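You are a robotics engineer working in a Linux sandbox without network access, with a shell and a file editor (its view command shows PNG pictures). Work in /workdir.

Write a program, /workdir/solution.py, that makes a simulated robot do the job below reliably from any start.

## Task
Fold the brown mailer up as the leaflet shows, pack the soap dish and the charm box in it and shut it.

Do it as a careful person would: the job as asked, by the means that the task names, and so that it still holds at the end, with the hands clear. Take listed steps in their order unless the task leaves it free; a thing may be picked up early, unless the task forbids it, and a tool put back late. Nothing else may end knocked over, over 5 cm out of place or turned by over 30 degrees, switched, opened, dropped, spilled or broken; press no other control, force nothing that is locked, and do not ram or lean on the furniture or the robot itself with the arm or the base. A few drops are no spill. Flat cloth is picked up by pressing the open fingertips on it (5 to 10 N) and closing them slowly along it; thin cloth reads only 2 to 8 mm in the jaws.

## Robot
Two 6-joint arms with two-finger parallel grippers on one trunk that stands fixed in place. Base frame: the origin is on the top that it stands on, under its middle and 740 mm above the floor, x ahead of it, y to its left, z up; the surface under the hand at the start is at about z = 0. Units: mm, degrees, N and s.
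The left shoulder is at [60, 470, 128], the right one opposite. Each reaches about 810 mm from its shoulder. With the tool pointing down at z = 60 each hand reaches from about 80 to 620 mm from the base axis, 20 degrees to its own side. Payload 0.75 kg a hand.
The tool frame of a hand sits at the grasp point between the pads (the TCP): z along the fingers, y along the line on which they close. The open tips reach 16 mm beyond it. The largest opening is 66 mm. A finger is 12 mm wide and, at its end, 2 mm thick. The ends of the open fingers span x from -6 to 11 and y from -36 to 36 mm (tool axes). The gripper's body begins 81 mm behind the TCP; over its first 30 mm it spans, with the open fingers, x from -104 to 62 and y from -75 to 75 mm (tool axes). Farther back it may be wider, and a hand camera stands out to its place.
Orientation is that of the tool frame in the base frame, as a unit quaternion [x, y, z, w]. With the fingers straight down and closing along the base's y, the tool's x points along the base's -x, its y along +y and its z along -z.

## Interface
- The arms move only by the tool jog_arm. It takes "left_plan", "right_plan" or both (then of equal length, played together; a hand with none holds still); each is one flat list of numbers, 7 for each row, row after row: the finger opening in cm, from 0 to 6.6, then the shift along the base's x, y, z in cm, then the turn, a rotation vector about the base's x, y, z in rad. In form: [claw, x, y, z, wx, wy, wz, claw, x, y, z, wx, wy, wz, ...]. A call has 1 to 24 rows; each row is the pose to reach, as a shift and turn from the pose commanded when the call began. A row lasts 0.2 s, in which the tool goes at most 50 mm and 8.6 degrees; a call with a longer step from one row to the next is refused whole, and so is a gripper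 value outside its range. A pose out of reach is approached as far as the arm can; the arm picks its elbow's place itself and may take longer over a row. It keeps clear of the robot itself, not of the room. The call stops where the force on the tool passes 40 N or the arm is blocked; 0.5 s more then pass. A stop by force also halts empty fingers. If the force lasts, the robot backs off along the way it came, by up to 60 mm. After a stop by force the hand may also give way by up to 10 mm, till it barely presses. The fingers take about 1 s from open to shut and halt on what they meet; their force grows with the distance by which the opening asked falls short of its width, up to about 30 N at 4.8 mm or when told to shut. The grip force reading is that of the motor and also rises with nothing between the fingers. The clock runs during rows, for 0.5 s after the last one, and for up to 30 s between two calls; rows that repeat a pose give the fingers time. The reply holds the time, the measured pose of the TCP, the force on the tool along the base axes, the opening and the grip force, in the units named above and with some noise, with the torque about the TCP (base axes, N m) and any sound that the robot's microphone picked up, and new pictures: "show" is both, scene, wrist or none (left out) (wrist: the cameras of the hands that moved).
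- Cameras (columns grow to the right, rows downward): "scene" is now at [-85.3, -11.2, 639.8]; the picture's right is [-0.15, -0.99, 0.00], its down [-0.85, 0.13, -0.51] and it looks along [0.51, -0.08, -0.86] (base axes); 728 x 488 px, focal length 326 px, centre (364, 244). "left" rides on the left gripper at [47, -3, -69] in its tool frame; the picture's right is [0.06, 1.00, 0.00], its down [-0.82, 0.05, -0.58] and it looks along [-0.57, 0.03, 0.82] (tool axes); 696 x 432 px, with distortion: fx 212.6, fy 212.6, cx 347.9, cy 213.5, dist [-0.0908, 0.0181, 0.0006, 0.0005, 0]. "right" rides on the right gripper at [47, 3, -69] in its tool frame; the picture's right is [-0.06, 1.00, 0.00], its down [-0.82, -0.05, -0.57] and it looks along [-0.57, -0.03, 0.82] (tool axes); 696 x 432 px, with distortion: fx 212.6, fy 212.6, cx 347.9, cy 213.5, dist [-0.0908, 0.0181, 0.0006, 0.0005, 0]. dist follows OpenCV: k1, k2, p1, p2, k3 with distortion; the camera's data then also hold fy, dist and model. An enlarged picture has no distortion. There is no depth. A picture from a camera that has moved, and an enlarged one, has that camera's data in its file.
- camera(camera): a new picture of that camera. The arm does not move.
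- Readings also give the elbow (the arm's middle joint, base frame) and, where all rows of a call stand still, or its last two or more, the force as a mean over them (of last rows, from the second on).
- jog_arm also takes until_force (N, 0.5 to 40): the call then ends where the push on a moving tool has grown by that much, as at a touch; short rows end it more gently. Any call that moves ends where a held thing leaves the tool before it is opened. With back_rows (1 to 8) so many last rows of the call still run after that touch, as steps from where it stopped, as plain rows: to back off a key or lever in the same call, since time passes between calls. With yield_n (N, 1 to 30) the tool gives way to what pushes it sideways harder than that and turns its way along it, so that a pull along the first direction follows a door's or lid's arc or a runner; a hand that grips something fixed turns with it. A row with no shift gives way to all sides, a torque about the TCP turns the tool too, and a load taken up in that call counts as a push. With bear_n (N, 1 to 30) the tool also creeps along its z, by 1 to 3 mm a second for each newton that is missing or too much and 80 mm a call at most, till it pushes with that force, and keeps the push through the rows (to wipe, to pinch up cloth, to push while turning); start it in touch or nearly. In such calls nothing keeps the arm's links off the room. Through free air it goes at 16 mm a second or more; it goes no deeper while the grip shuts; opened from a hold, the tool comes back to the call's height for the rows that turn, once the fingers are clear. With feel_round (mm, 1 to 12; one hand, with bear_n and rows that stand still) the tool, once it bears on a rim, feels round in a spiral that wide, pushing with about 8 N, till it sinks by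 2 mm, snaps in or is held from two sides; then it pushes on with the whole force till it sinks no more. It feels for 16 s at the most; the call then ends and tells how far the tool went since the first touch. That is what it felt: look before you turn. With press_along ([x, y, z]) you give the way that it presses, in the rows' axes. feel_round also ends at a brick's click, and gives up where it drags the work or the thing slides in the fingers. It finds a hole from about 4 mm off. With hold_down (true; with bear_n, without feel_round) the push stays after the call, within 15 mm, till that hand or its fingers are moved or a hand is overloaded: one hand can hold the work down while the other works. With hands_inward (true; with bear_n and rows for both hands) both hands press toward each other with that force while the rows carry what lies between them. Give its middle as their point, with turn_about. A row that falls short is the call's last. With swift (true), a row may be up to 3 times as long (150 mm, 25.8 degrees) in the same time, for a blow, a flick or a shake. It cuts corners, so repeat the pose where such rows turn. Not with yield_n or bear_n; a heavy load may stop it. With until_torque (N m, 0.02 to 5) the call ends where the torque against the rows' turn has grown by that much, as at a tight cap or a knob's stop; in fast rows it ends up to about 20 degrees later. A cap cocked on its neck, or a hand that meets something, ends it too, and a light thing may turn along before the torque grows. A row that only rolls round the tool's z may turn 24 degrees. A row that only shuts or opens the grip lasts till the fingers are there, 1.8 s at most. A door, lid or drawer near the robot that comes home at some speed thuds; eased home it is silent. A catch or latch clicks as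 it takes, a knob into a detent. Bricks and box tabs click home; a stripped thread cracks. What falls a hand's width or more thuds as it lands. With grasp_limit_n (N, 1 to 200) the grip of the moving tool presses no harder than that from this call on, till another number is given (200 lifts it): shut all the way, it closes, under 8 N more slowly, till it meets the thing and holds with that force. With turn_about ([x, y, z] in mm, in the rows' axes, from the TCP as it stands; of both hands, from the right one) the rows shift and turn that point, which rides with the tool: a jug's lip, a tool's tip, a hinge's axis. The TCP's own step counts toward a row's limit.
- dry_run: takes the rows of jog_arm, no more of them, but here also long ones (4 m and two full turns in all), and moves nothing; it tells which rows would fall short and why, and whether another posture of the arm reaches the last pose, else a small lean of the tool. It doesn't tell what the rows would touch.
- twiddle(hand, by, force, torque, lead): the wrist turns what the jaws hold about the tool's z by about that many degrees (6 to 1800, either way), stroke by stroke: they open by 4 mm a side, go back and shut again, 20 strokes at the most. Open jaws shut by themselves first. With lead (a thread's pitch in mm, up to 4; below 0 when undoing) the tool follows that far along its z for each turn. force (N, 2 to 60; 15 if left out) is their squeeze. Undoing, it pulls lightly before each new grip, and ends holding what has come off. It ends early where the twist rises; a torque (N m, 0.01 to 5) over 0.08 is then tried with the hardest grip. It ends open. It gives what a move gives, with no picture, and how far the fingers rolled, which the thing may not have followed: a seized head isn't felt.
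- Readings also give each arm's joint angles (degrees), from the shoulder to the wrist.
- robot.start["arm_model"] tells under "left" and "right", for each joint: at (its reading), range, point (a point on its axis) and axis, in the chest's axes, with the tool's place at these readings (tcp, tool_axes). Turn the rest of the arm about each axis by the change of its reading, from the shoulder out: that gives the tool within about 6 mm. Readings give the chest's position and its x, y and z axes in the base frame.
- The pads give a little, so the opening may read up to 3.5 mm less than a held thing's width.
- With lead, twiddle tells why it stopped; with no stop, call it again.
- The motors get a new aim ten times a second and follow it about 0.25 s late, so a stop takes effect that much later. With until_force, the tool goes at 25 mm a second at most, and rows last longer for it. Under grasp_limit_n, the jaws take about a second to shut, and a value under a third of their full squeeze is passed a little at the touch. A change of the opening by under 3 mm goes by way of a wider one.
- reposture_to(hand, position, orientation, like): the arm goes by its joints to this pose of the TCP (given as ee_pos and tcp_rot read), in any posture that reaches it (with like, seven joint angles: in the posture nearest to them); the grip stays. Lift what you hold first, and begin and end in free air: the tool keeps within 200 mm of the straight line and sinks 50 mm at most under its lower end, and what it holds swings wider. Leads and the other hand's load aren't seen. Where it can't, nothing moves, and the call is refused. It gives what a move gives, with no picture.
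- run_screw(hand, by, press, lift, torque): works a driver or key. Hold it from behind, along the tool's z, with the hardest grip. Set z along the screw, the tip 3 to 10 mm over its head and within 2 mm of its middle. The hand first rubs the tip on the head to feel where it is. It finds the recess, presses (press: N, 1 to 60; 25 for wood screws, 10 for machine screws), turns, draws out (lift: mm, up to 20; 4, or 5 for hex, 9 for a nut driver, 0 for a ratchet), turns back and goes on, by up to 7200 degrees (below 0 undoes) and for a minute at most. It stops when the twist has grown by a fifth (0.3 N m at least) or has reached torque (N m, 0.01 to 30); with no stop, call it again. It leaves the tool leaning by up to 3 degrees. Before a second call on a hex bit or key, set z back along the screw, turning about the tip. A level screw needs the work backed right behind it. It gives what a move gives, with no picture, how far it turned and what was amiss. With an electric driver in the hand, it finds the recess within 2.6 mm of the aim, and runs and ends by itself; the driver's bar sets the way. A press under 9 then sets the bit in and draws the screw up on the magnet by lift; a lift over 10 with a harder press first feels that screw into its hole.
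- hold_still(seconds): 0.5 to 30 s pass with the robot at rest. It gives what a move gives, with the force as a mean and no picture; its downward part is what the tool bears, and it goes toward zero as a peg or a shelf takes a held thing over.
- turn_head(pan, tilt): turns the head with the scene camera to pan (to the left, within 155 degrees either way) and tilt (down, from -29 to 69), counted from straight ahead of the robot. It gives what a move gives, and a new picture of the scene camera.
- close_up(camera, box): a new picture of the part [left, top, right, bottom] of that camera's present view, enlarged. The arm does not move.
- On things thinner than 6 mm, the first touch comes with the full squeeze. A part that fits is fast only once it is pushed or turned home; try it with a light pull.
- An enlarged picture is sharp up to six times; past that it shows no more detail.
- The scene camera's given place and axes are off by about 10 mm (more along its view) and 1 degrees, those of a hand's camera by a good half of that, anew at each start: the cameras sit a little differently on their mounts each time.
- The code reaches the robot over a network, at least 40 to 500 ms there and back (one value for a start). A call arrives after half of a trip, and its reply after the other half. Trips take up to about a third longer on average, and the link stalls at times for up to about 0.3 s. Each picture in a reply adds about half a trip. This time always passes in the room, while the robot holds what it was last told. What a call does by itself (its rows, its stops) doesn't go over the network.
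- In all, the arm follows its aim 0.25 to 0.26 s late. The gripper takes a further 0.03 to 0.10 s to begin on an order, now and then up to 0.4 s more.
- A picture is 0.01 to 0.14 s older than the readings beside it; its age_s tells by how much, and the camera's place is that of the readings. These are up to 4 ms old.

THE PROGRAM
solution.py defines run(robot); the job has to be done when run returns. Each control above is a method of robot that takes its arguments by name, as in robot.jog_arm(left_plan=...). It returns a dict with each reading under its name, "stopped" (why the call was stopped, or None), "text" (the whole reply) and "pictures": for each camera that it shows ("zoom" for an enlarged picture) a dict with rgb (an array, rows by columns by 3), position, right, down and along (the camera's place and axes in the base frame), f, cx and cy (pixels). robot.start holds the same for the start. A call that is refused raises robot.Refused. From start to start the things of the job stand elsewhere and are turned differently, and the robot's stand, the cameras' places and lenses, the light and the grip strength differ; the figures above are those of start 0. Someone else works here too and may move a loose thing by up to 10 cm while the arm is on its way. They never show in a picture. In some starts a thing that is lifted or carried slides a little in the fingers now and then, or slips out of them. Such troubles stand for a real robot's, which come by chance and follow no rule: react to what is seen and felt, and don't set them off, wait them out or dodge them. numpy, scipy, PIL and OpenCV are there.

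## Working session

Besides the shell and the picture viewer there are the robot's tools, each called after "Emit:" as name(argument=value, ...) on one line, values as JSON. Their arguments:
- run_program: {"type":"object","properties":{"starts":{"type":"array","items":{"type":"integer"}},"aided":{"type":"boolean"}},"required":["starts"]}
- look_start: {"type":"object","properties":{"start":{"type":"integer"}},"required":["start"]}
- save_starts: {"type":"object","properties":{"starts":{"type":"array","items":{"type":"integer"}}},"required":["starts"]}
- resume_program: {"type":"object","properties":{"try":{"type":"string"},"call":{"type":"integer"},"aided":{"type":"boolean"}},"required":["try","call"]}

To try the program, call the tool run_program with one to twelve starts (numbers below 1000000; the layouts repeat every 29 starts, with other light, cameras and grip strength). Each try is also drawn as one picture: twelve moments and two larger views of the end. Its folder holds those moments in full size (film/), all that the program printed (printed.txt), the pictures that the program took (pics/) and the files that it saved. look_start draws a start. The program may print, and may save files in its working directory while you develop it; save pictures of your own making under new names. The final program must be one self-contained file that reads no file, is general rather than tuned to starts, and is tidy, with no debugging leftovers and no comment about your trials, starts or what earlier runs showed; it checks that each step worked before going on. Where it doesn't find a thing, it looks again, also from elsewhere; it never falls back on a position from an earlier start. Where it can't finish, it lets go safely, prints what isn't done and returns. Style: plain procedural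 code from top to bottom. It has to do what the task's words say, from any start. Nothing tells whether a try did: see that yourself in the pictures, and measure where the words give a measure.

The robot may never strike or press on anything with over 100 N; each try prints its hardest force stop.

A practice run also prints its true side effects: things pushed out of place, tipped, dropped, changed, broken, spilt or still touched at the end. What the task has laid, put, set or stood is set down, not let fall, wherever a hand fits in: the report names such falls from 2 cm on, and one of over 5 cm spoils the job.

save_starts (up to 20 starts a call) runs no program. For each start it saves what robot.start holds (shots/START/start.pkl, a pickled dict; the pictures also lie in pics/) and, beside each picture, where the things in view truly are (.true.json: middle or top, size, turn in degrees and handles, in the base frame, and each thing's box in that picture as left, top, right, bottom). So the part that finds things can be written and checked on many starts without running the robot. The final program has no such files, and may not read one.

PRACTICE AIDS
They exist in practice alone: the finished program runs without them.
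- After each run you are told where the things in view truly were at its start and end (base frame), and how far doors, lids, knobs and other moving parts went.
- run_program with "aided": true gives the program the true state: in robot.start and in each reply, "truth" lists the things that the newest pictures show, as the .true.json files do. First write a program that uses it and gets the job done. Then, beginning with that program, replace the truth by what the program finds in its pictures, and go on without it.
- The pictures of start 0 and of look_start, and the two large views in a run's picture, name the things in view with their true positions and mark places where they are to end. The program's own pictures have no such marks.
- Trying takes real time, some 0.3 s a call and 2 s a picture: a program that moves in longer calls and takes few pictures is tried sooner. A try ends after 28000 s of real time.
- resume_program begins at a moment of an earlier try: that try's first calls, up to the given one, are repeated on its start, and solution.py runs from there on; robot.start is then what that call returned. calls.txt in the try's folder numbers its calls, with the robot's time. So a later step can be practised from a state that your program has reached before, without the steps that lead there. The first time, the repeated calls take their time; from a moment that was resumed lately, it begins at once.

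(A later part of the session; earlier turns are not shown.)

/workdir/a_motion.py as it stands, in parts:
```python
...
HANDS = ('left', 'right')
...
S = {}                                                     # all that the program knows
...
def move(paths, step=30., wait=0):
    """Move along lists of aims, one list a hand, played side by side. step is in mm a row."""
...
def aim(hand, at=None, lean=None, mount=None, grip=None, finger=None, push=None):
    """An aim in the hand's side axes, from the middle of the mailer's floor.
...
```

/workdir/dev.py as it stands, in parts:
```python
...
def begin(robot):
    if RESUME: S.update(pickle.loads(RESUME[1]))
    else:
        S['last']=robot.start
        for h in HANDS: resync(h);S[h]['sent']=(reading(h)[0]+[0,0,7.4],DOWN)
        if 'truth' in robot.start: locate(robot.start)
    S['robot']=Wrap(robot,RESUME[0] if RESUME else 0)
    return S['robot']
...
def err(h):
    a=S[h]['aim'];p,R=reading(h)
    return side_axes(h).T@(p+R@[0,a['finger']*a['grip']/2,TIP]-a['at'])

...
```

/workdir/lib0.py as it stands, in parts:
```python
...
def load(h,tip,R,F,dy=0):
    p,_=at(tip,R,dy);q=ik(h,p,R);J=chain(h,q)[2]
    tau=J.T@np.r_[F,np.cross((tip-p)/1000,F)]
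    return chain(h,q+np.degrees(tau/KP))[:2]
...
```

View /workdir/v/a.png

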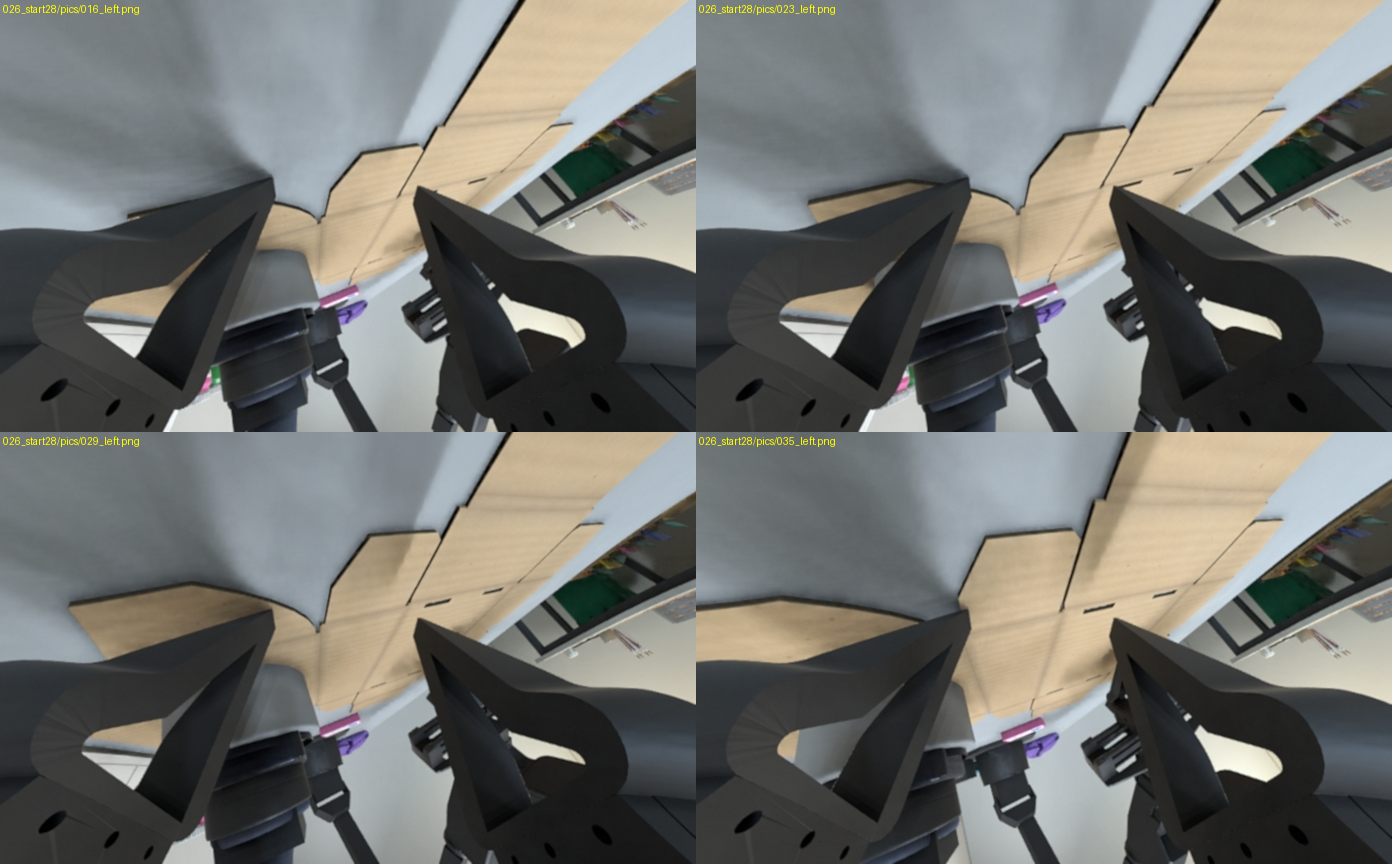

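```bash
cd /workdir; ls; cat a_motion.py; cat dev.py; cat mk.py; cat e.py
```

```text
a_motion.py
dev.py
e.py
fit1.py
fit2.py
fit3.py
last.sh
lib0.py
m.py
mk.py
pics
rect0.py
runs
shots
solution.py
start0
v
import numpy as np
import cv2
from scipy.spatial.transform import Rotation

HANDS = ('left', 'right')
SHOULDER = {'left': np.array([60., 470., 128.]), 'right': np.array([60., -470., 128.])}
STIFFNESS = np.array([43., 265., 227., 78., 37., 10.4])    # of the joints, N m/rad
SAG = np.array([0., .43, .45, 0., .1, 0.])                 # of the joints under their own weight, degrees
STICK = np.array([.28, .48, .48, .12, .15, .33])           # how far friction keeps them behind, degrees
DOWN = np.diag([-1., 1., -1.])
TIP = 16.                                                  # from the TCP to the fingertips
S = {}                                                     # all that the program knows


class Trouble(Exception):
    """A step could not be done."""


# ---------------------------------------------------------------- arm model

def turn(x=0., y=0., z=0.):
    """Rotation matrix of a rotation vector in degrees."""
    return Rotation.from_rotvec(np.radians([x, y, z])).as_matrix()


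def wrap(angle):
    return (angle + 180.) % 360. - 180.


def inverse(hand, p, R):
    """Joint angles that put the TCP at p, R."""
    w = p - 199.8 * R[:, 2] - SHOULDER[hand]
    r, d, upper = np.hypot(w[0], w[1]), np.linalg.norm(w), np.hypot(59.55, 300.)
    crank = np.arctan2(59.55, 300.)
    elbow = np.arccos(np.clip((d * d - upper ** 2 - 9e4) / (600. * upper), -1, 1)) + crank
    lift = np.arctan2(r, w[2]) - np.arccos(np.clip((upper ** 2 + d * d - 9e4) / (2 * upper * d), -1, 1)) - crank
    q = np.degrees([np.arctan2(w[1], w[0]), lift, elbow])
    Q = (turn(z=q[0]) @ turn(y=q[1] + q[2])).T @ R
    wrist = [np.arctan2(Q[1, 2], Q[0, 2]), np.arccos(np.clip(Q[2, 2], -1, 1)), np.arctan2(Q[2, 1], -Q[2, 0])]
    return np.r_[q, np.degrees(wrist)]


def forward(hand, q):
    """Place and axes of the TCP, and the Jacobian there (m, rad)."""
    waist = turn(z=q[0])
    upper = waist @ turn(y=q[1])
    fore = upper @ turn(y=q[2])
    rolled = fore @ turn(z=q[3])
    R = rolled @ turn(y=q[4]) @ turn(z=q[5])
    shoulder = SHOULDER[hand]
    elbow = shoulder + upper @ [59.55, 0., 300.]
    wrist = elbow + 300. * fore[:, 2]
    p = wrist + 199.8 * R[:, 2]
    axes = np.array([waist[:, 2], waist[:, 1], waist[:, 1], fore[:, 2], rolled[:, 1], R[:, 2]])
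    points = np.array([shoulder, shoulder, elbow, wrist, wrist, wrist])
    return p, R, np.vstack([np.cross(axes, p - points).T / 1000., axes.T])


def reading(hand):
    r = S['last']
    return np.array(r[hand + '_ee_pos'], float), Rotation.from_quat(r[hand + '_tcp_rot']).as_matrix()


def axes_of(aim):
    """Tool axes of an aim: rolled about the vertical, then swung away from it."""
    return turn(*aim['swing']) @ turn(z=aim['roll']) @ DOWN


def lever(aim):
    """From the TCP to the fingertip that the aim is about."""
    return axes_of(aim) @ [0., aim['finger'] * aim['grip'] / 2, TIP]


def resync(hand):
    """Take the measured pose as both the aim and the last command."""
    p, R = reading(hand)
    axis = np.cross([0., 0., -1.], R[:, 2])
    swing = np.degrees(axis / max(np.linalg.norm(axis), 1e-9) * np.arccos(np.clip(-R[2, 2], -1, 1)))
    flat = turn(*-swing) @ R @ DOWN
    q = inverse(hand, p, R)
    guess = q[0] - q[5] - q[3] * np.cos(np.radians(q[4]))
    roll = guess + wrap(np.degrees(np.arctan2(flat[1, 0], flat[0, 0])) - guess)
    arm = S.setdefault(hand, {})
    grip = arm['aim']['grip'] if 'aim' in arm else min(66., S['last'][hand + '_width'])
    arm.update(aim=dict(at=p + TIP * R[:, 2], swing=swing, roll=roll, grip=grip, finger=0, push=np.zeros(3)),
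               q=q, way=np.zeros(6), sent=forward(hand, q - SAG)[:2])


def command(hand, aim):
    """The pose to command so that the soft, sticky joints come to the aim and push as asked."""
    arm, r = S[hand], lever(aim)
    q = inverse(hand, aim['at'] - r, axes_of(aim))
    arm['way'] = np.clip(arm['way'] + wrap(q - arm['q']) / .15, -1, 1)
    arm['q'] = q
    torque = forward(hand, q)[2].T @ np.r_[aim['push'], np.cross(r / 1000., aim['push'])]
    return forward(hand, q - SAG + STICK * arm['way'] + np.degrees(torque / STIFFNESS))[:2]


def send(rows):
    """Play rows of (place, axes, opening) for both hands. False if a call was stopped."""
    for first in range(0, len(rows['left']), 24):
        plans = {}
        for hand in HANDS:
            p0, R0 = S[hand]['sent']
            plans[hand + '_plan'] = [float(v) for p, R, grip in rows[hand][first:first + 24] for v in
                                     (grip / 10, *(p - p0) / 10, *Rotation.from_matrix(R @ R0.T).as_rotvec())]
        S['last'] = S['robot'].jog_arm(**plans)
        if S['last']['stopped'] or 'short' in S['last']['text']:
            extra(S['last'])
            for hand in HANDS:
                resync(hand)
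            return False
        for hand in HANDS:
            S[hand]['sent'] = rows[hand][first:first + 24][-1][:2]
    return True


def move(paths, step=30., wait=0):
    """Move along lists of aims, one list a hand, played side by side. step is in mm a row."""
    rows = {hand: [] for hand in HANDS}
    for k in range(max(len(path) for path in paths.values())):
        legs, count = {}, 1
        for hand in HANDS:
            old = dict(S[hand]['aim'])
            new = {**old, **(paths[hand][k] if k < len(paths.get(hand, ())) else {})}
            shift = lever({**old, 'finger': new['finger']}) - lever(old)
            old.update(at=old['at'] + shift, finger=new['finger'])
            if k >= len(paths.get(hand, ())) or 'at' not in paths[hand][k]:
                new['at'] = old['at']
            angle = np.linalg.norm(new['swing'] - old['swing']) + abs(new['roll'] - old['roll'])
            count = max(count, np.linalg.norm(new['at'] - old['at']) / step, angle / 6.,
                        np.linalg.norm(new['push'] - old['push']) / 3., abs(new['grip'] - old['grip']) / 12.)
            legs[hand] = old, new
        count = int(np.ceil(count))
        for hand, (old, new) in legs.items():
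            for i in range(1, count + 1):
                aim = {key: old[key] + (new[key] - old[key]) * i / count for key in new}
                rows[hand].append((*command(hand, aim), aim['grip']))
            S[hand]['aim'] = new
    for hand in HANDS:
        rows[hand] += rows[hand][-1:] * wait
    return send(rows)


# ---------------------------------------------------------------- aims in the mailer's frame

def side(hand):
    """+1 for the hand on the mailer's +x side, -1 for the other."""
    return 1 if (turn(z=S['yaw'])[1, 0] > 0) == (hand == 'left') else -1


def side_axes(hand):
    """Columns: outward to this hand's side, toward the lid, up."""
    return turn(z=S['yaw']) * [side(hand), 1, 1]


def aim(hand, at=None, lean=None, mount=None, grip=None, finger=None, push=None):
    """An aim in the hand's side axes, from the middle of the mailer's floor.

    lean: degrees that the hand leans outward and toward the lid. mount: the way that the tool's -x points,
    0 inward, 90 to the lid, -90 to the front. finger: +1 or -1 to aim with the finger that lies toward the lid
    or the front at mount 0 (inward or outward at mount -90), 0 for the middle. push: the force to exert.
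    """
    M, out = side_axes(hand), {}
    handed = side(hand)
    if at is not None:
        out['at'] = S['centre'] + M @ at
    if lean is not None:
        out['swing'] = np.cross([0., 0., 1.], M @ [lean[0], lean[1], 0.])
    if mount is not None:
        natural = -90. if hand == 'left' else 90.
        out['roll'] = natural + wrap(S['yaw'] + 90. + 90. * handed - natural) - handed * mount
    if grip is not None:
        out['grip'] = float(grip)
    if finger is not None:
        out['finger'] = -handed * finger
    if push is not None:
        out['push'] = M @ push
    return out


def fingertip(hand):
    """Where the readings put the aimed fingertip, in the hand's side axes."""
    p, R = reading(hand)
    offset = [0., S[hand]['aim']['finger'] * S['last'][hand + '_width'] / 2, TIP]
    return side_axes(hand).T @ (p + R @ offset - S['centre'])


def force(hand):
    return side_axes(hand).T @ S['last'][hand + '_wrist_force']
import pickle
np.set_printoptions(precision=1,suppress=True,linewidth=200)
class Wrap:
    def __init__(s,robot,n): s.r=robot;s.start=robot.start;s.Refused=robot.Refused;s.n=n;s.states={}
    def __getattr__(s,k):
        def f(**kw):
            s.n+=1
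            return getattr(s.r,k)(**kw)
        return f
def mark(tag=''):
    w=S['robot'];w.states[w.n]=pickle.dumps({a:({x:y for x,y in b.items() if x!='pictures'} if a=='last' else b) for a,b in S.items() if a!='robot'})
    pickle.dump(w.states,open('states.pkl','wb'));print('MARK',w.n,tag,'t',S['last']['time'])
def begin(robot):
    if RESUME: S.update(pickle.loads(RESUME[1]))
    else:
        S['last']=robot.start
        for h in HANDS: resync(h);S[h]['sent']=(reading(h)[0]+[0,0,7.4],DOWN)
        if 'truth' in robot.start: locate(robot.start)
    S['robot']=Wrap(robot,RESUME[0] if RESUME else 0)
    return S['robot']
def locate(r=None):
    r=r or S['robot'].camera(camera='scene')
    for t in r['truth']:
        if t['name']=='brown mailer': S['centre']=np.array([*t['centre'][:2],0.]);S['yaw']=t['yaw']
    return r
def extra(r):
    print('   |',' | '.join(l for l in r['text'].split('\n') if not l.startswith(('left_','right_','time','chest','head','truth','left j','right j','stops so')))[:400])
def A(r=None):
    r=r or S['robot'].camera(camera='scene');o={t['name'][13:]:t['now'] for t in r.get('truth',[]) if 'now' in t}
    m=[(*map(int,t['centre']),t['yaw'],t['tilt']) for t in r.get('truth',[]) if t['name']=='brown mailer']
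    return ' '.join(''.join(w[0] for w in k.split())+('g' if 'wing' in k else '')+'=%.0f'%v for k,v in sorted(o.items()) if abs(v)>1.5)+' '+str(m)
def st(tag='',look=True):
    print(' ',tag,*[f"{h[0]}{fingertip(h)} F{force(h)}" for h in HANDS],A() if look else '')
def err(h):
    a=S[h]['aim'];p,R=reading(h)
    return side_axes(h).T@(p+R@[0,a['finger']*a['grip']/2,TIP]-a['at'])

def show_q(h,**k):
    a={**S[h]['aim'],**aim(h,**k)};q=inverse(h,a['at']-lever(a),axes_of(a));print('   q',h,q)
import sys,pickle,glob
res=None
if len(sys.argv)>1:
    d=glob.glob(f'runs/{int(sys.argv[1]):03d}_*')[0];n=int(sys.argv[2]);res=(n,pickle.load(open(d+'/states.pkl','rb'))[n])
open('solution.py','w').write(f'RESUME={res!r}\n'+''.join(open(f).read()+'\n\n' for f in sorted(glob.glob('[a-d]_*.py'))+['dev.py','e.py']))
def zoom(P,w=120):
    c=S['robot'].camera(camera='scene')['pictures']['scene'];d=np.asarray(P,float)-c['position'];z=d@c['along']
    u,v=c['cx']+c['f']*(d@c['right'])/z,c['cy']+c['f']*(d@c['down'])/z
    return S['robot'].close_up(camera='scene',box=[int(u-w/2),int(v-w/3),int(u+w/2),int(v+w/3)])
def run(robot):
    robot=begin(robot)
    h,o='left','right'
    move({h:[aim(h,(115,122,80),(22,25),0,66,1),aim(h,(114,122,15))],o:[aim(o,(-35,-20,70),(42,-10),0,0,0),aim(o,(-35,-20,15))]});print(err(h),err(o))
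    move({o:[aim(o,(-35,-20,5),push=(0,0,-10))]},step=4);st()
    for P in((160,122),(135,122),(125,122),(112,121),(110,90)):
        move({h:[aim(h,push=(0,0,0)),aim(h,(*P,15))]})
        for z in(7,4,1,-2):
            move({h:[aim(h,(*P,z))]},step=3);print(P,z,fingertip(h),force(h))
            if force(h)[2]>8:break
        robot.camera(camera='left')
        move({h:[aim(h,(*P,15))]})
```

```bash
cd /workdir; ls shots/7 shots/7/pics; cat shots/7/pics/000_scene.true.json | head -60; cat m.py; cat last.sh; ls runs | tail -5; ls runs/026*
```

```text
shots/7:
pics
start.pkl

shots/7/pics:
000_left.json
000_left.png
000_left.true.json
000_right.json
000_right.png
000_right.true.json
000_scene.json
000_scene.png
000_scene.true.json
{"time_s": 0.0, "things": [{"name": "brown mailer", "centre": [118.0, -41.0, 2.0], "size": [176.0, 113.0, 3.0], "yaw": 92.0, "tilt": 0, "foot_top_z": [0.0, 3.0], "box": [294, 224, 381, 292]}, {"name": "soap dish", "centre": [221.0, 286.0, 9.0], "size": [90.0, 56.0, 17.0], "yaw": -80.0, "tilt": 0, "foot_top_z": [0.0, 17.0], "box": [164, 244, 209, 280]}, {"name": "brown mailer inside", "top": [114.0, -41.0, 3.0], "size": [132.0, 86.0], "yaw": 92.0}, {"name": "charm box", "centre": [30.0, -337.0, 9.0], "size": [85.0, 50.0, 17.0], "yaw": -8.0, "tilt": 0, "foot_top_z": [0.0, 17.0], "box": [450, 229, 483, 268]}, {"name": "brown mailer right front ear", "centre": [199.0, 71.0, 2.0], "handles": [[195.0, 90.0, 2.0]], "moves": "turns", "axis": [1.0, 0.03, 0.0], "pivot": [202.0, 46.0, 2.0], "now": -0.0, "shut_open": [90.0, 0.0], "box": [269, 228, 295, 254]}, {"name": "brown mailer front wall", "centre": [204.0, -39.0, 2.0], "moves": "turns", "axis": [0.03, -1.0, 0.0], "pivot": [175.0, -40.0, 2.0], "now": 0.0, "shut_open": [90.0, 0.0], "box": [288, 204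, 361, 248]}, {"name": "brown mailer left front ear", "centre": [206.0, -149.0, 2.0], "handles": [[203.0, -168.0, 2.0]], "moves": "turns", "axis": [-1.0, -0.03, 0.0], "pivot": [207.0, -124.0, 2.0], "now": -0.0, "shut_open": [90.0, 0.0], "box": [353, 202, 379, 223]}, {"name": "brown mailer right outer wall", "centre": [115.0, 77.0, 2.0], "moves": "turns", "axis": [1.0, 0.03, 0.0], "pivot": [115.0, 47.0, 2.0], "now": -0.0, "shut_open": [90.0, 0.0], "box": [269, 248, 308, 303]}, {"name": "brown mailer right wall top", "centre": [114.0, 109.0, 2.0], "moves": "turns", "axis": [1.0, 0.03, 0.0], "pivot": [114.0, 106.0, 2.0], "now": 0.0, "shut_open": [90.0, 0.0], "box": [267, 258, 282, 302]}, {"name": "brown mailer right inner wall", "centre": [113.0, 142.0, 2.0], "handles": [[112.0, 163.0, 2.0]], "moves": "turns", "axis": [1.0, 0.03, 0.0], "pivot": [113.0, 113.0, 2.0], "now": 0.0, "shut_open": [90.0, 0.0], "box": [243, 259, 280, 310]}, {"name": "brown mailer left inner wall", "centre": [124.0, -224.0, 2.0], "handles": [[124.0, -246.0, 2.0]], "moves": "turns", "axis": [-1.0, -0.03, 0.0], "pivot": [123.0, -195.0, 2.0], "now": 0.0, "shut_open": [90.0, 0.0], "box": [387, 209, 426, 253]}, {"name": "brown mailer left outer wall", "centre": [122.0, -159.0, 2.0], "moves": "turns", "axis": [-1.0, -0.03, 0.0], "pivot": [121.0, -130.0, 2.0], "now": -0.0, "shut_open": [90.0, 0.0], "box": [362, 215, 404, 264]}, {"name": "brown mailer left wall top", "centre": [123.0, -192.0, 2.0], "moves": "turns", "axis": [-1.0, -0.03, 0.0], "pivot": [123.0, -189.0, 2.0], "now": 0.0, "shut_open": [90.0, 0.0], "box": [385, 216, 405, 254]}, {"name": "brown mailer right back ear", "centre": [30.0, 66.0, 2.0], "handles": [[34.0, 86.0, 2.0]], "moves": "turns", "axis": [1.0, 0.03, 0.0], "pivot": [29.0, 41.0, 2.0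], "now": 0.0, "shut_open": [90.0, 0.0], "box": [288, 293, 312, 319]}, {"name": "brown mailer back wall", "centre": [32.0, -44.0, 2.0], "moves": "turns", "axis": [-0.03, 1.0, 0.0], "pivot": [62.0, -43.0, 2.0], "now": -0.0, "shut_open": [90.0, 0.0], "box": [310, 265, 390, 300]}, {"name": "brown mailer left back ear", "centre": [37.0, -154.0, 2.0], "handles": [[41.0, -173.0, 2.0]], "moves": "turns", "axis": [-1.0, -0.03, 0.0], "pivot": [34.0, -129.0, 2.0], "now": 0.0, "shut_open": [90.0, 0.0], "box": [380, 258, 407, 287]}]}import sys
from PIL import Image, ImageDraw
def mont(out, files, cols=2, w=None):
    ims=[Image.open(f).convert('RGB') for f in files]
    if w: ims=[i.resize((w,int(i.height*w/i.width)),Image.LANCZOS) for i in ims]
    W=max(i.width for i in ims);H=max(i.height for i in ims)
    rows=(len(ims)+cols-1)//cols
    M=Image.new('RGB',(W*cols,H*rows))
    for k,i in enumerate(ims):
        ImageDraw.Draw(i).text((3,3),'/'.join(files[k].split('/')[-3:]),fill=(255,255,0))
        M.paste(i,((k%cols)*W,(k//cols)*H))
    M.save(out)
if __name__=='__main__':
    mont(sys.argv[1],sys.argv[4:],int(sys.argv[2]),int(sys.argv[3]) or None)
d=$(ls -d runs/* | tail -1); echo $d
023_start28
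024_start16
024_start28
025_start28
026_start28
calls.txt
film
film.png
pics
printed.txt
solution.py
```

```bash
cd /workdir; python3 m.py v/a.png 2 0 shots/7/pics/000_scene.png shots/28/pics/000_scene.png shots/0/pics/000_scene.png shots/6/pics/000_scene.png; ls runs/026_start28/pics; cat runs/026_start28/pics/*left.json | head -30; python3 -c "
import pickle
s=pickle.load(open('shots/7/start.pkl','rb'))
print(s.keys()); print({k:v for k,v in s['pictures']['left'].items() if k!='rgb'}); print(s['arm_model'])"
```

```text
000_left.json
000_left.png
000_right.json
000_right.png
000_scene.json
000_scene.png
005_scene.json
005_scene.png
009_left.json
009_left.png
016_left.json
016_left.png
023_left.json
023_left.png
029_left.json
029_left.png
035_left.json
035_left.png
{"position": [269.1, 155.4, 315.3], "right": [-0.0554, 0.9984, 0.0163], "down": [0.8251, 0.0366, 0.5637], "along": [0.5622, 0.0447, -0.8258], "f": 212.6, "cx": 347.9, "cy": 213.5, "fy": 212.6, "dist": [-0.0908, 0.0181, 0.0006, 0.0005, 0], "model": "radial", "age_s": 0.084}{"position": [48.1, 219.9, 70.5], "right": [0.9099, 0.1447, 0.3886], "down": [-0.252, -0.5515, 0.7952], "along": [0.3293, -0.8215, -0.4654], "f": 212.6, "cx": 347.9, "cy": 213.5, "fy": 212.6, "dist": [-0.0908, 0.0181, 0.0006, 0.0005, 0], "model": "radial", "age_s": 0.094}{"position": [49.8, 195.0, 70.0], "right": [0.9064, 0.1599, 0.3911], "down": [-0.2474, -0.5495, 0.7981], "along": [0.3426, -0.8201, -0.4585], "f": 212.6, "cx": 347.9, "cy": 213.5, "fy": 212.6, "dist": [-0.0908, 0.0181, 0.0006, 0.0005, 0], "model": "radial", "age_s": 0.08}{"position": [49.2, 184.7, 70.1], "right": [0.9076, 0.1507, 0.3918], "down": [-0.2533, -0.5475, 0.7975], "along": [0.3347, -0.8231, -0.4588], "f": 212.6, "cx": 347.9, "cy": 213.5, "fy": 212.6, "dist": [-0.0908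, 0.0181, 0.0006, 0.0005, 0], "model": "radial", "age_s": 0.084}{"position": [50.8, 171.0, 72.6], "right": [0.9065, 0.1571, 0.3919], "down": [-0.2491, -0.5506, 0.7967], "along": [0.3409, -0.8198, -0.46], "f": 212.6, "cx": 347.9, "cy": 213.5, "fy": 212.6, "dist": [-0.0908, 0.0181, 0.0006, 0.0005, 0], "model": "radial", "age_s": 0.105}{"position": [81.6, 170.0, 72.3], "right": [0.9081, 0.1519, 0.3901], "down": [-0.2508, -0.5487, 0.7975], "along": [0.3352, -0.8221, -0.4602], "f": 212.6, "cx": 347.9, "cy": 213.5, "fy": 212.6, "dist": [-0.0908, 0.0181, 0.0006, 0.0005, 0], "model": "radial", "age_s": 0.107}dict_keys(['stopped', 'text', 'time', 'left_ee_pos', 'left_tcp_rot', 'left_wrist_force', 'left_wrist_torque', 'left_width', 'left_finger_force', 'left_joint angles', 'left_elbow', 'right_ee_pos', 'right_tcp_rot', 'right_wrist_force', 'right_wrist_torque', 'right_width', 'right_finger_force', 'right_joint angles', 'right_elbow', 'chest position', 'chest axes', 'head pan, tilt', 'pictures', 'arm_model'])
{'position': array([304.7,  26. , 270.8]), 'right': array([-0.052 ,  0.9984,  0.0212]), 'down': array([0.8251, 0.031 , 0.5643]), 'along': array([ 0.5627,  0.0468, -0.8253]), 'f': 212.6, 'cx': 347.9, 'cy': 213.5, 'fy': 212.6, 'dist': array([-0.0908,  0.0181,  0.0006,  0.0005,  0.    ]), 'model': 'radial', 'age_s': 0.03}
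{'left': {'at': [56.57, 42.61, 0.0, 29.44, 0.04, 109.42, 56.08], 'range': [[-175.0, 175.0], [-104.0, 70.0], [0.0, 0.0], [2.0, 178.0], [-175.0, 175.0], [-105.0, 126.0], [-175.0, 175.0]], 'point': [[60.0, 470.0, -48.0], [60.0, 470.0, 0.0], [60.0, 470.0, 0.0], [196.0, 263.9, 180.5], [300.9, 105.2, 242.2], [353.3, 25.8, 273.0], [351.8, 28.0, 168.3]], 'axis': [[0.0, 0.0, -1.0], [0.8345, 0.551, 0.0], [0.0, 0.0, 0.0], [0.8345, 0.551, 0.0], [-0.5242, 0.7939, -0.3082], [0.8346, 0.5508, -0.0007], [0.0147, -0.021, 0.9997]], 'slides': [False, False, False, False, False, False, False], 'tcp': [350.4, 30.0, 73.3], 'tool_axes': [[-0.9999, 0.0078, 0.014], [0.0081, 0.9997, 0.0209], [-0.0139, 0.021, -0.9997]]}, 'right': {'at': [37.54, -4.22, 0.0, 82.19, 0.04, 103.13, 37.3], 'range': [[-175.0, 175.0], [-104.0, 70.0], [0.0, 0.0], [2.0, 178.0], [-175.0, 175.0], [-105.0, 126.0], [-175.0, 175.0]], 'point': [[60.0, -470.0, -48.0], [60.0, -470.0, 0.0], [60.0, -470.0, 0.0], [89.6, -447.3, 303.6], [244.7, -328.1, 345.3], [322.3, -268.5, 366.1], [320.6, -269.7, 261.4]], 'axis': [[0.0, 0.0, 1.0], [-0.6093, 0.7929, 0.0], [0.0, 0.0, 0.0], [-0.6093, 0.7929, 0.0], [0.7755, 0.5959, 0.2084], [-0.6094, 0.7929, 0.0006], [-0.0157, -0.0113, -0.9998]], 'slides': [False, False, False, False, False, False, False], 'tcp': [319.2, -270.7, 166.4], 'tool_axes': [[-0.9999, -0.0035, 0.015], [-0.0036, 0.9999, -0.0113], [-0.0149, -0.0113, -0.9998]]}}
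```

View /workdir/v/a.png

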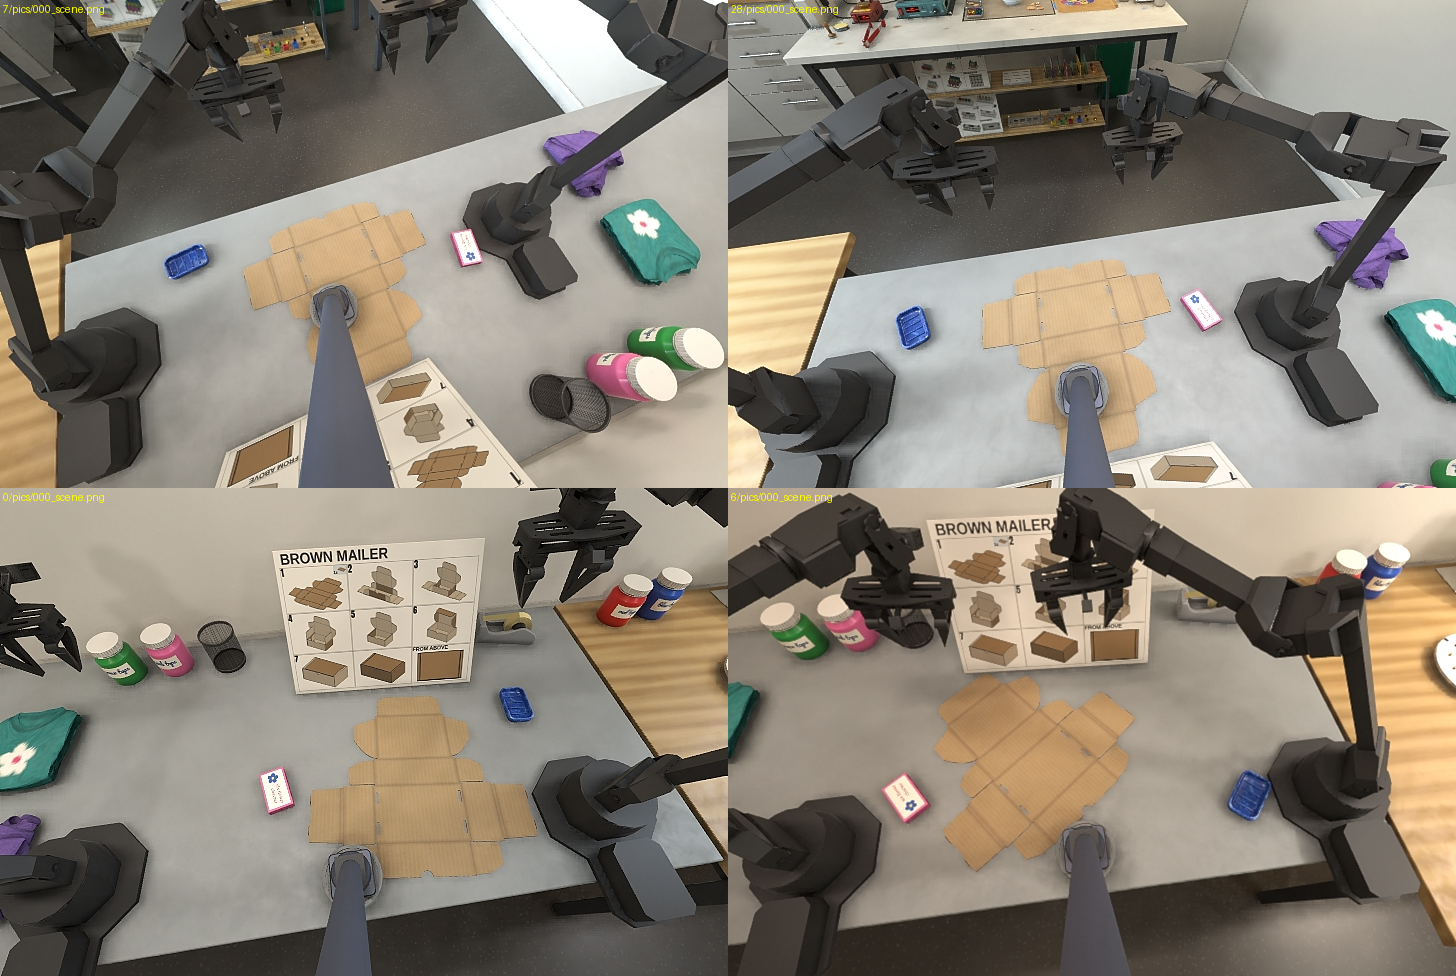

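```bash
cd /workdir; cat > e.py <<'EOF'
def run(robot):
    robot=begin(robot)
    data=[]
    def snap():
        for h in HANDS:
            r=robot.camera(camera=h)
            data.append((h,{k:v for k,v in r.items() if k not in('truth',)},dict(S[h]['aim']),S[h]['way'].copy()))
    P=[((200,0,200),(0,0),0,66),((150,0,110),(0,0),0,66),((150,0,110),(25,0),0,66),((120,-60,60),(20,-20),0,66),((120,90,60),(20,25),0,66),
       ((120,90,60),(20,-15),0,66),((110,0,50),(40,0),0,66),((110,0,50),(40,0),0,0),((130,-60,80),(10,-10),45,66),((130,-90,80),(10,-10),80,66),((130,60,80),(15,10),-45,66),((140,60,80),(25,0),-80,66),((200,0,40),(0,0),0,66),((150,0,110),(0,0),0,66)]
    for at,lean,mount,g in P:
        ok=move({h:[aim(h,at,lean,mount,g,0)] for h in HANDS},wait=1)
        print(ok,[err(h) for h in HANDS]);snap()
    pickle.dump((data,S['centre'],S['yaw'],robot.start),open('data.pkl','wb'))
EOF
python3 mk.py
```

```text
(no output)
```

Emit:
run_program(starts=[28,16], aided=true)

```text
start 28: the program ran to its end; ended at 51 s after 43 calls; force stops 0; side effects: none; picture: runs/027_start28/film.png
truly, at the start (base frame, mm): brown mailer middle [178.0, -16.0, 2.0], turned 91.0 degrees; soap dish middle [198.0, 345.0, 9.0], turned 22.0 degrees; brown mailer inside top [174.0, -16.0, 3.0], turned 91.0 degrees; charm box middle [119.0, -292.0, 9.0], turned -164.0 degrees; brown mailer left front ear middle [264.0, -124.0, 2.0], turned to -0.0 degrees (shut 90.0, open 0.0); brown mailer right front ear middle [261.0, 95.0, 2.0], turned to -0.0 degrees (shut 90.0, open 0.0); brown mailer left inner wall middle [181.0, -199.0, 2.0], turned to 0.0 degrees (shut 90.0, open 0.0); brown mailer right wall top middle [176.0, 135.0, 2.0], turned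 to 0.0 degrees (shut 90.0, open 0.0); brown mailer right inner wall middle [175.0, 167.0, 2.0], turned to 0.0 degrees (shut 90.0, open 0.0); brown mailer left wall top middle [180.0, -167.0, 2.0], turned to 0.0 degrees (shut 90.0, open 0.0); brown mailer right outer wall middle [176.0, 102.0, 2.0], turned to -0.0 degrees (shut 90.0, open 0.0); brown mailer left outer wall middle [180.0, -134.0, 2.0], turned to -0.0 degrees (shut 90.0, open 0.0); brown mailer front wall middle [264.0, -15.0, 2.0], turned to 0.0 degrees (shut 90.0, open 0.0); brown mailer right back ear middle [92.0, 93.0, 2.0], turned to 0.0 degrees (shut 90.0, open 0.0); brown mailer left back ear middle [95.0, -127.0, 2.0], turned to 0.0 degrees (shut 90.0, open 0.0); brown mailer back wall middle [92.0, -17.0, 2.0], turned to -0.0 degrees (shut 90.0, open 0.0)
truly, at the end (base frame, mm): brown mailer middle [178.0, -16.0, 2.0], turned 91.0 degrees; soap dish middle [198.0, 345.0, 9.0], turned 22.0 degrees; brown mailer inside top [174.0, -16.0, 3.0], turned 91.0 degrees; charm box middle [119.0, -292.0, 9.0], turned -164.0 degrees; brown mailer right wall top middle [176.0, 135.0, 2.0], turned to 0.0 degrees (shut 90.0, open 0.0); brown mailer right outer wall middle [176.0, 102.0, 2.0], turned to -0.0 degrees (shut 90.0, open 0.0); brown mailer left wall top middle [180.0, -167.0, 2.0], turned to 0.0 degrees (shut 90.0, open 0.0); brown mailer left inner wall middle [181.0, -199.0, 2.0], turned to 0.0 degrees (shut 90.0, open 0.0); brown mailer right inner wall middle [175.0, 167.0, 2.0], turned to 0.0 degrees (shut 90.0, open 0.0); brown mailer left outer wall middle [180.0, -134.0, 2.0], turned to -0.0 degrees (shut 90.0, open 0.0); brown mailer right back ear middle [92.0, 93.0, 2.0], turned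 to 0.0 degrees (shut 90.0, open 0.0); brown mailer right front ear middle [261.0, 95.0, 2.0], turned to -0.0 degrees (shut 90.0, open 0.0); brown mailer left front ear middle [264.0, -124.0, 2.0], turned to -0.0 degrees (shut 90.0, open 0.0); brown mailer left back ear middle [95.0, -127.0, 2.0], turned to 0.0 degrees (shut 90.0, open 0.0); brown mailer back wall middle [92.0, -17.0, 2.0], turned to -0.0 degrees (shut 90.0, open 0.0); brown mailer front wall middle [264.0, -15.0, 2.0], turned to 0.0 degrees (shut 90.0, open 0.0)
truly, parts that move: brown mailer left front ear turns from 90 (shut) to 0 (open) degrees: -0 at the start, -0 to -0 on the way, -0 at the end; brown mailer right front ear turns from 90 (shut) to 0 (open) degrees: -0 at the start, -0 to -0 on the way, -0 at the end; brown mailer left inner wall turns from 90 (shut) to 0 (open) degrees: 0 at the start, 0 to 0 on the way, 0 at the end; brown mailer right wall top turns from 90 (shut) to 0 (open) degrees: 0 at the start, 0 to 0 on the way, 0 at the end; brown mailer right inner wall turns from 90 (shut) to 0 (open) degrees: 0 at the start, 0 to 0 on the way, 0 at the end; brown mailer left wall top turns from 90 (shut) to 0 (open) degrees: 0 at the start, 0 to 0 on the way, 0 at the end; brown mailer right outer wall turns from 90 (shut) to 0 (open) degrees: -0 at the start, -0 to -0 on the way, -0 at the end; brown mailer left outer wall turns from 90 (shut) to 0 (open) degrees: -0 at the start, -0 to -0 on the way, -0 at the end
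True [array([-1.5,  0.4, -1.5]), array([-0.3, -0.8, -0.6])]
True [array([ 0.1,  0.1, -1.5]), array([-0.8, -0.1, -0.7])]
True [array([ 1.6, -0.6, -0.6]), array([ 0.5, -1.1,  0.3])]
True [array([ 2.6,  0.3, -1.2]), array([ 0.1, -0.7, -1.4])]
True [array([ 2.2,  0.1, -0.8]), array([ 0.6,  0. , -0.4])]
True [array([ 0.3,  0.1, -1.5]), array([-0.7, -1. , -1.1])]
True [array([ 0.7, -1.3, -1.3]), array([ 0.1, -1.1, -0.5])]
True [array([ 2.6, -0.8, -3.5]), array([ 1.7, -0.9, -2.4])]
True [array([ 1.2, -0.3, -1.4]), array([ 1.7, -1.3, -1.3])]
True [array([ 1. , -1.2, -2.8]), array([ 0.5, -0.6, -1.2])]
True [array([ 0.2, -0. , -0.8]), array([-0.1, -0.8,  0.2])]
True [array([ 0.9,  0.1, -0.4]), array([-0.7, -0.3,  1.2])]
True [array([ 0.6,  0.1, -0.6]), array([-0.4, -0.8, -0.6])]
True [array([ 0.4,  0.2, -0.4]), array([ 1. , -0.8, -0.9])]

start 16: the program ran to its end; ended at 52 s after 43 calls; force stops 0; side effects: none; picture: runs/027_start16/film.png
truly, at the start (base frame, mm): brown mailer middle [215.0, -18.0, 2.0], turned 88.0 degrees; soap dish middle [146.0, 312.0, 9.0], turned -58.0 degrees; brown mailer inside top [211.0, -18.0, 3.0], turned 88.0 degrees; charm box middle [223.0, -353.0, 9.0], turned 34.0 degrees; brown mailer right front ear middle [303.0, 89.0, 2.0], turned to -0.0 degrees (shut 90.0, open 0.0); brown mailer right outer wall middle [219.0, 100.0, 2.0], turned to -0.0 degrees (shut 90.0, open 0.0); brown mailer right wall top middle [219.0, 132.0, 2.0], turned to 0.0 degrees (shut 90.0, open 0.0); brown mailer right inner wall middle [220.0, 165.0, 2.0], turned to 0.0 degrees (shut 90.0, open 0.0); brown mailer front wall middle [301.0, -21.0, 2.0], turned to 0.0 degrees (shut 90.0, open 0.0); brown mailer left front ear middle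 [296.0, -131.0, 2.0], turned to -0.0 degrees (shut 90.0, open 0.0); brown mailer right back ear middle [134.0, 94.0, 2.0], turned to 0.0 degrees (shut 90.0, open 0.0); brown mailer left wall top middle [211.0, -169.0, 2.0], turned to 0.0 degrees (shut 90.0, open 0.0); brown mailer left outer wall middle [212.0, -136.0, 2.0], turned to -0.0 degrees (shut 90.0, open 0.0); brown mailer left inner wall middle [210.0, -201.0, 2.0], turned to 0.0 degrees (shut 90.0, open 0.0); brown mailer back wall middle [129.0, -16.0, 2.0], turned to -0.0 degrees (shut 90.0, open 0.0); brown mailer left back ear middle [127.0, -126.0, 2.0], turned to 0.0 degrees (shut 90.0, open 0.0)
truly, at the end (base frame, mm): brown mailer middle [215.0, -18.0, 2.0], turned 88.0 degrees; soap dish middle [146.0, 312.0, 9.0], turned -58.0 degrees; brown mailer inside top [211.0, -18.0, 3.0], turned 88.0 degrees; charm box middle [223.0, -353.0, 9.0], turned 34.0 degrees; brown mailer right wall top middle [219.0, 132.0, 2.0], turned to 0.0 degrees (shut 90.0, open 0.0); brown mailer left wall top middle [211.0, -169.0, 2.0], turned to 0.0 degrees (shut 90.0, open 0.0); brown mailer right inner wall middle [220.0, 165.0, 2.0], turned to 0.0 degrees (shut 90.0, open 0.0); brown mailer left outer wall middle [212.0, -136.0, 2.0], turned to -0.0 degrees (shut 90.0, open 0.0); brown mailer left inner wall middle [210.0, -201.0, 2.0], turned to 0.0 degrees (shut 90.0, open 0.0); brown mailer right outer wall middle [219.0, 100.0, 2.0], turned to -0.0 degrees (shut 90.0, open 0.0); brown mailer right front ear middle [303.0, 89.0, 2.0], turned to -0.0 degrees (shut 90.0, open 0.0); brown mailer left back ear middle [127.0, -126.0, 2.0], turned to 0.0 degrees (shut 90.0, open 0.0); brown mailer left front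 ear middle [296.0, -131.0, 2.0], turned to -0.0 degrees (shut 90.0, open 0.0); brown mailer right back ear middle [134.0, 94.0, 2.0], turned to 0.0 degrees (shut 90.0, open 0.0); brown mailer back wall middle [129.0, -16.0, 2.0], turned to -0.0 degrees (shut 90.0, open 0.0); brown mailer front wall middle [301.0, -21.0, 2.0], turned to 0.0 degrees (shut 90.0, open 0.0)
truly, parts that move: brown mailer right front ear turns from 90 (shut) to 0 (open) degrees: -0 at the start, -0 to -0 on the way, -0 at the end; brown mailer right outer wall turns from 90 (shut) to 0 (open) degrees: -0 at the start, -0 to -0 on the way, -0 at the end; brown mailer right wall top turns from 90 (shut) to 0 (open) degrees: 0 at the start, 0 to 0 on the way, 0 at the end; brown mailer right inner wall turns from 90 (shut) to 0 (open) degrees: 0 at the start, 0 to 0 on the way, 0 at the end; brown mailer front wall turns from 90 (shut) to 0 (open) degrees: 0 at the start, 0 to 0 on the way, 0 at the end; brown mailer left front ear turns from 90 (shut) to 0 (open) degrees: -0 at the start, -0 to -0 on the way, -0 at the end; brown mailer right back ear turns from 90 (shut) to 0 (open) degrees: 0 at the start, 0 to 0 on the way, 0 at the end; brown mailer left wall top turns from 90 (shut) to 0 (open) degrees: 0 at the start, 0 to 0 on the way, 0 at the end
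True [array([ 0.1, -0.4,  0.1]), array([ 1.1,  0.6, -1.3])]
True [array([ 0.9,  1.2, -0.3]), array([ 1.7, -0.4, -2.1])]
True [array([ 0.5, -0.1, -0.2]), array([ 1.4, -1. , -0.8])]
True [array([ 1.3, -1. , -0.2]), array([ 1.5, -0. , -4.1])]
True [array([ 1.1,  0.2, -1. ]), array([-0.1,  1.2, -2.5])]
True [array([ 0.3, -0.2,  0.4]), array([ 1.6,  0.6, -2.6])]
True [array([ 0.3,  0.8, -0.6]), array([ 1.7, -0. , -1.1])]
True [array([ 2.5,  1.9, -3.5]), array([ 3.2, -0.3, -3.3])]
True [array([ 0.2,  1. , -0.9]), array([ 1.7,  0.5, -2.2])]
True [array([ 0.2, -0.5, -1.8]), array([ 1.2,  1.3, -4.1])]
True [array([-0.3, -0.2, -0. ]), array([ 0.9,  1.3, -1.5])]
True [array([0.2, 0.6, 0.8]), array([ 0.7,  0.6, -1.4])]
True [array([-0.6,  1.1,  1.5]), array([ 0.1,  0.4, -1.2])]
True [array([ 1.9, -1.2, -1.8]), array([ 2.2,  0.3, -1.7])]
```

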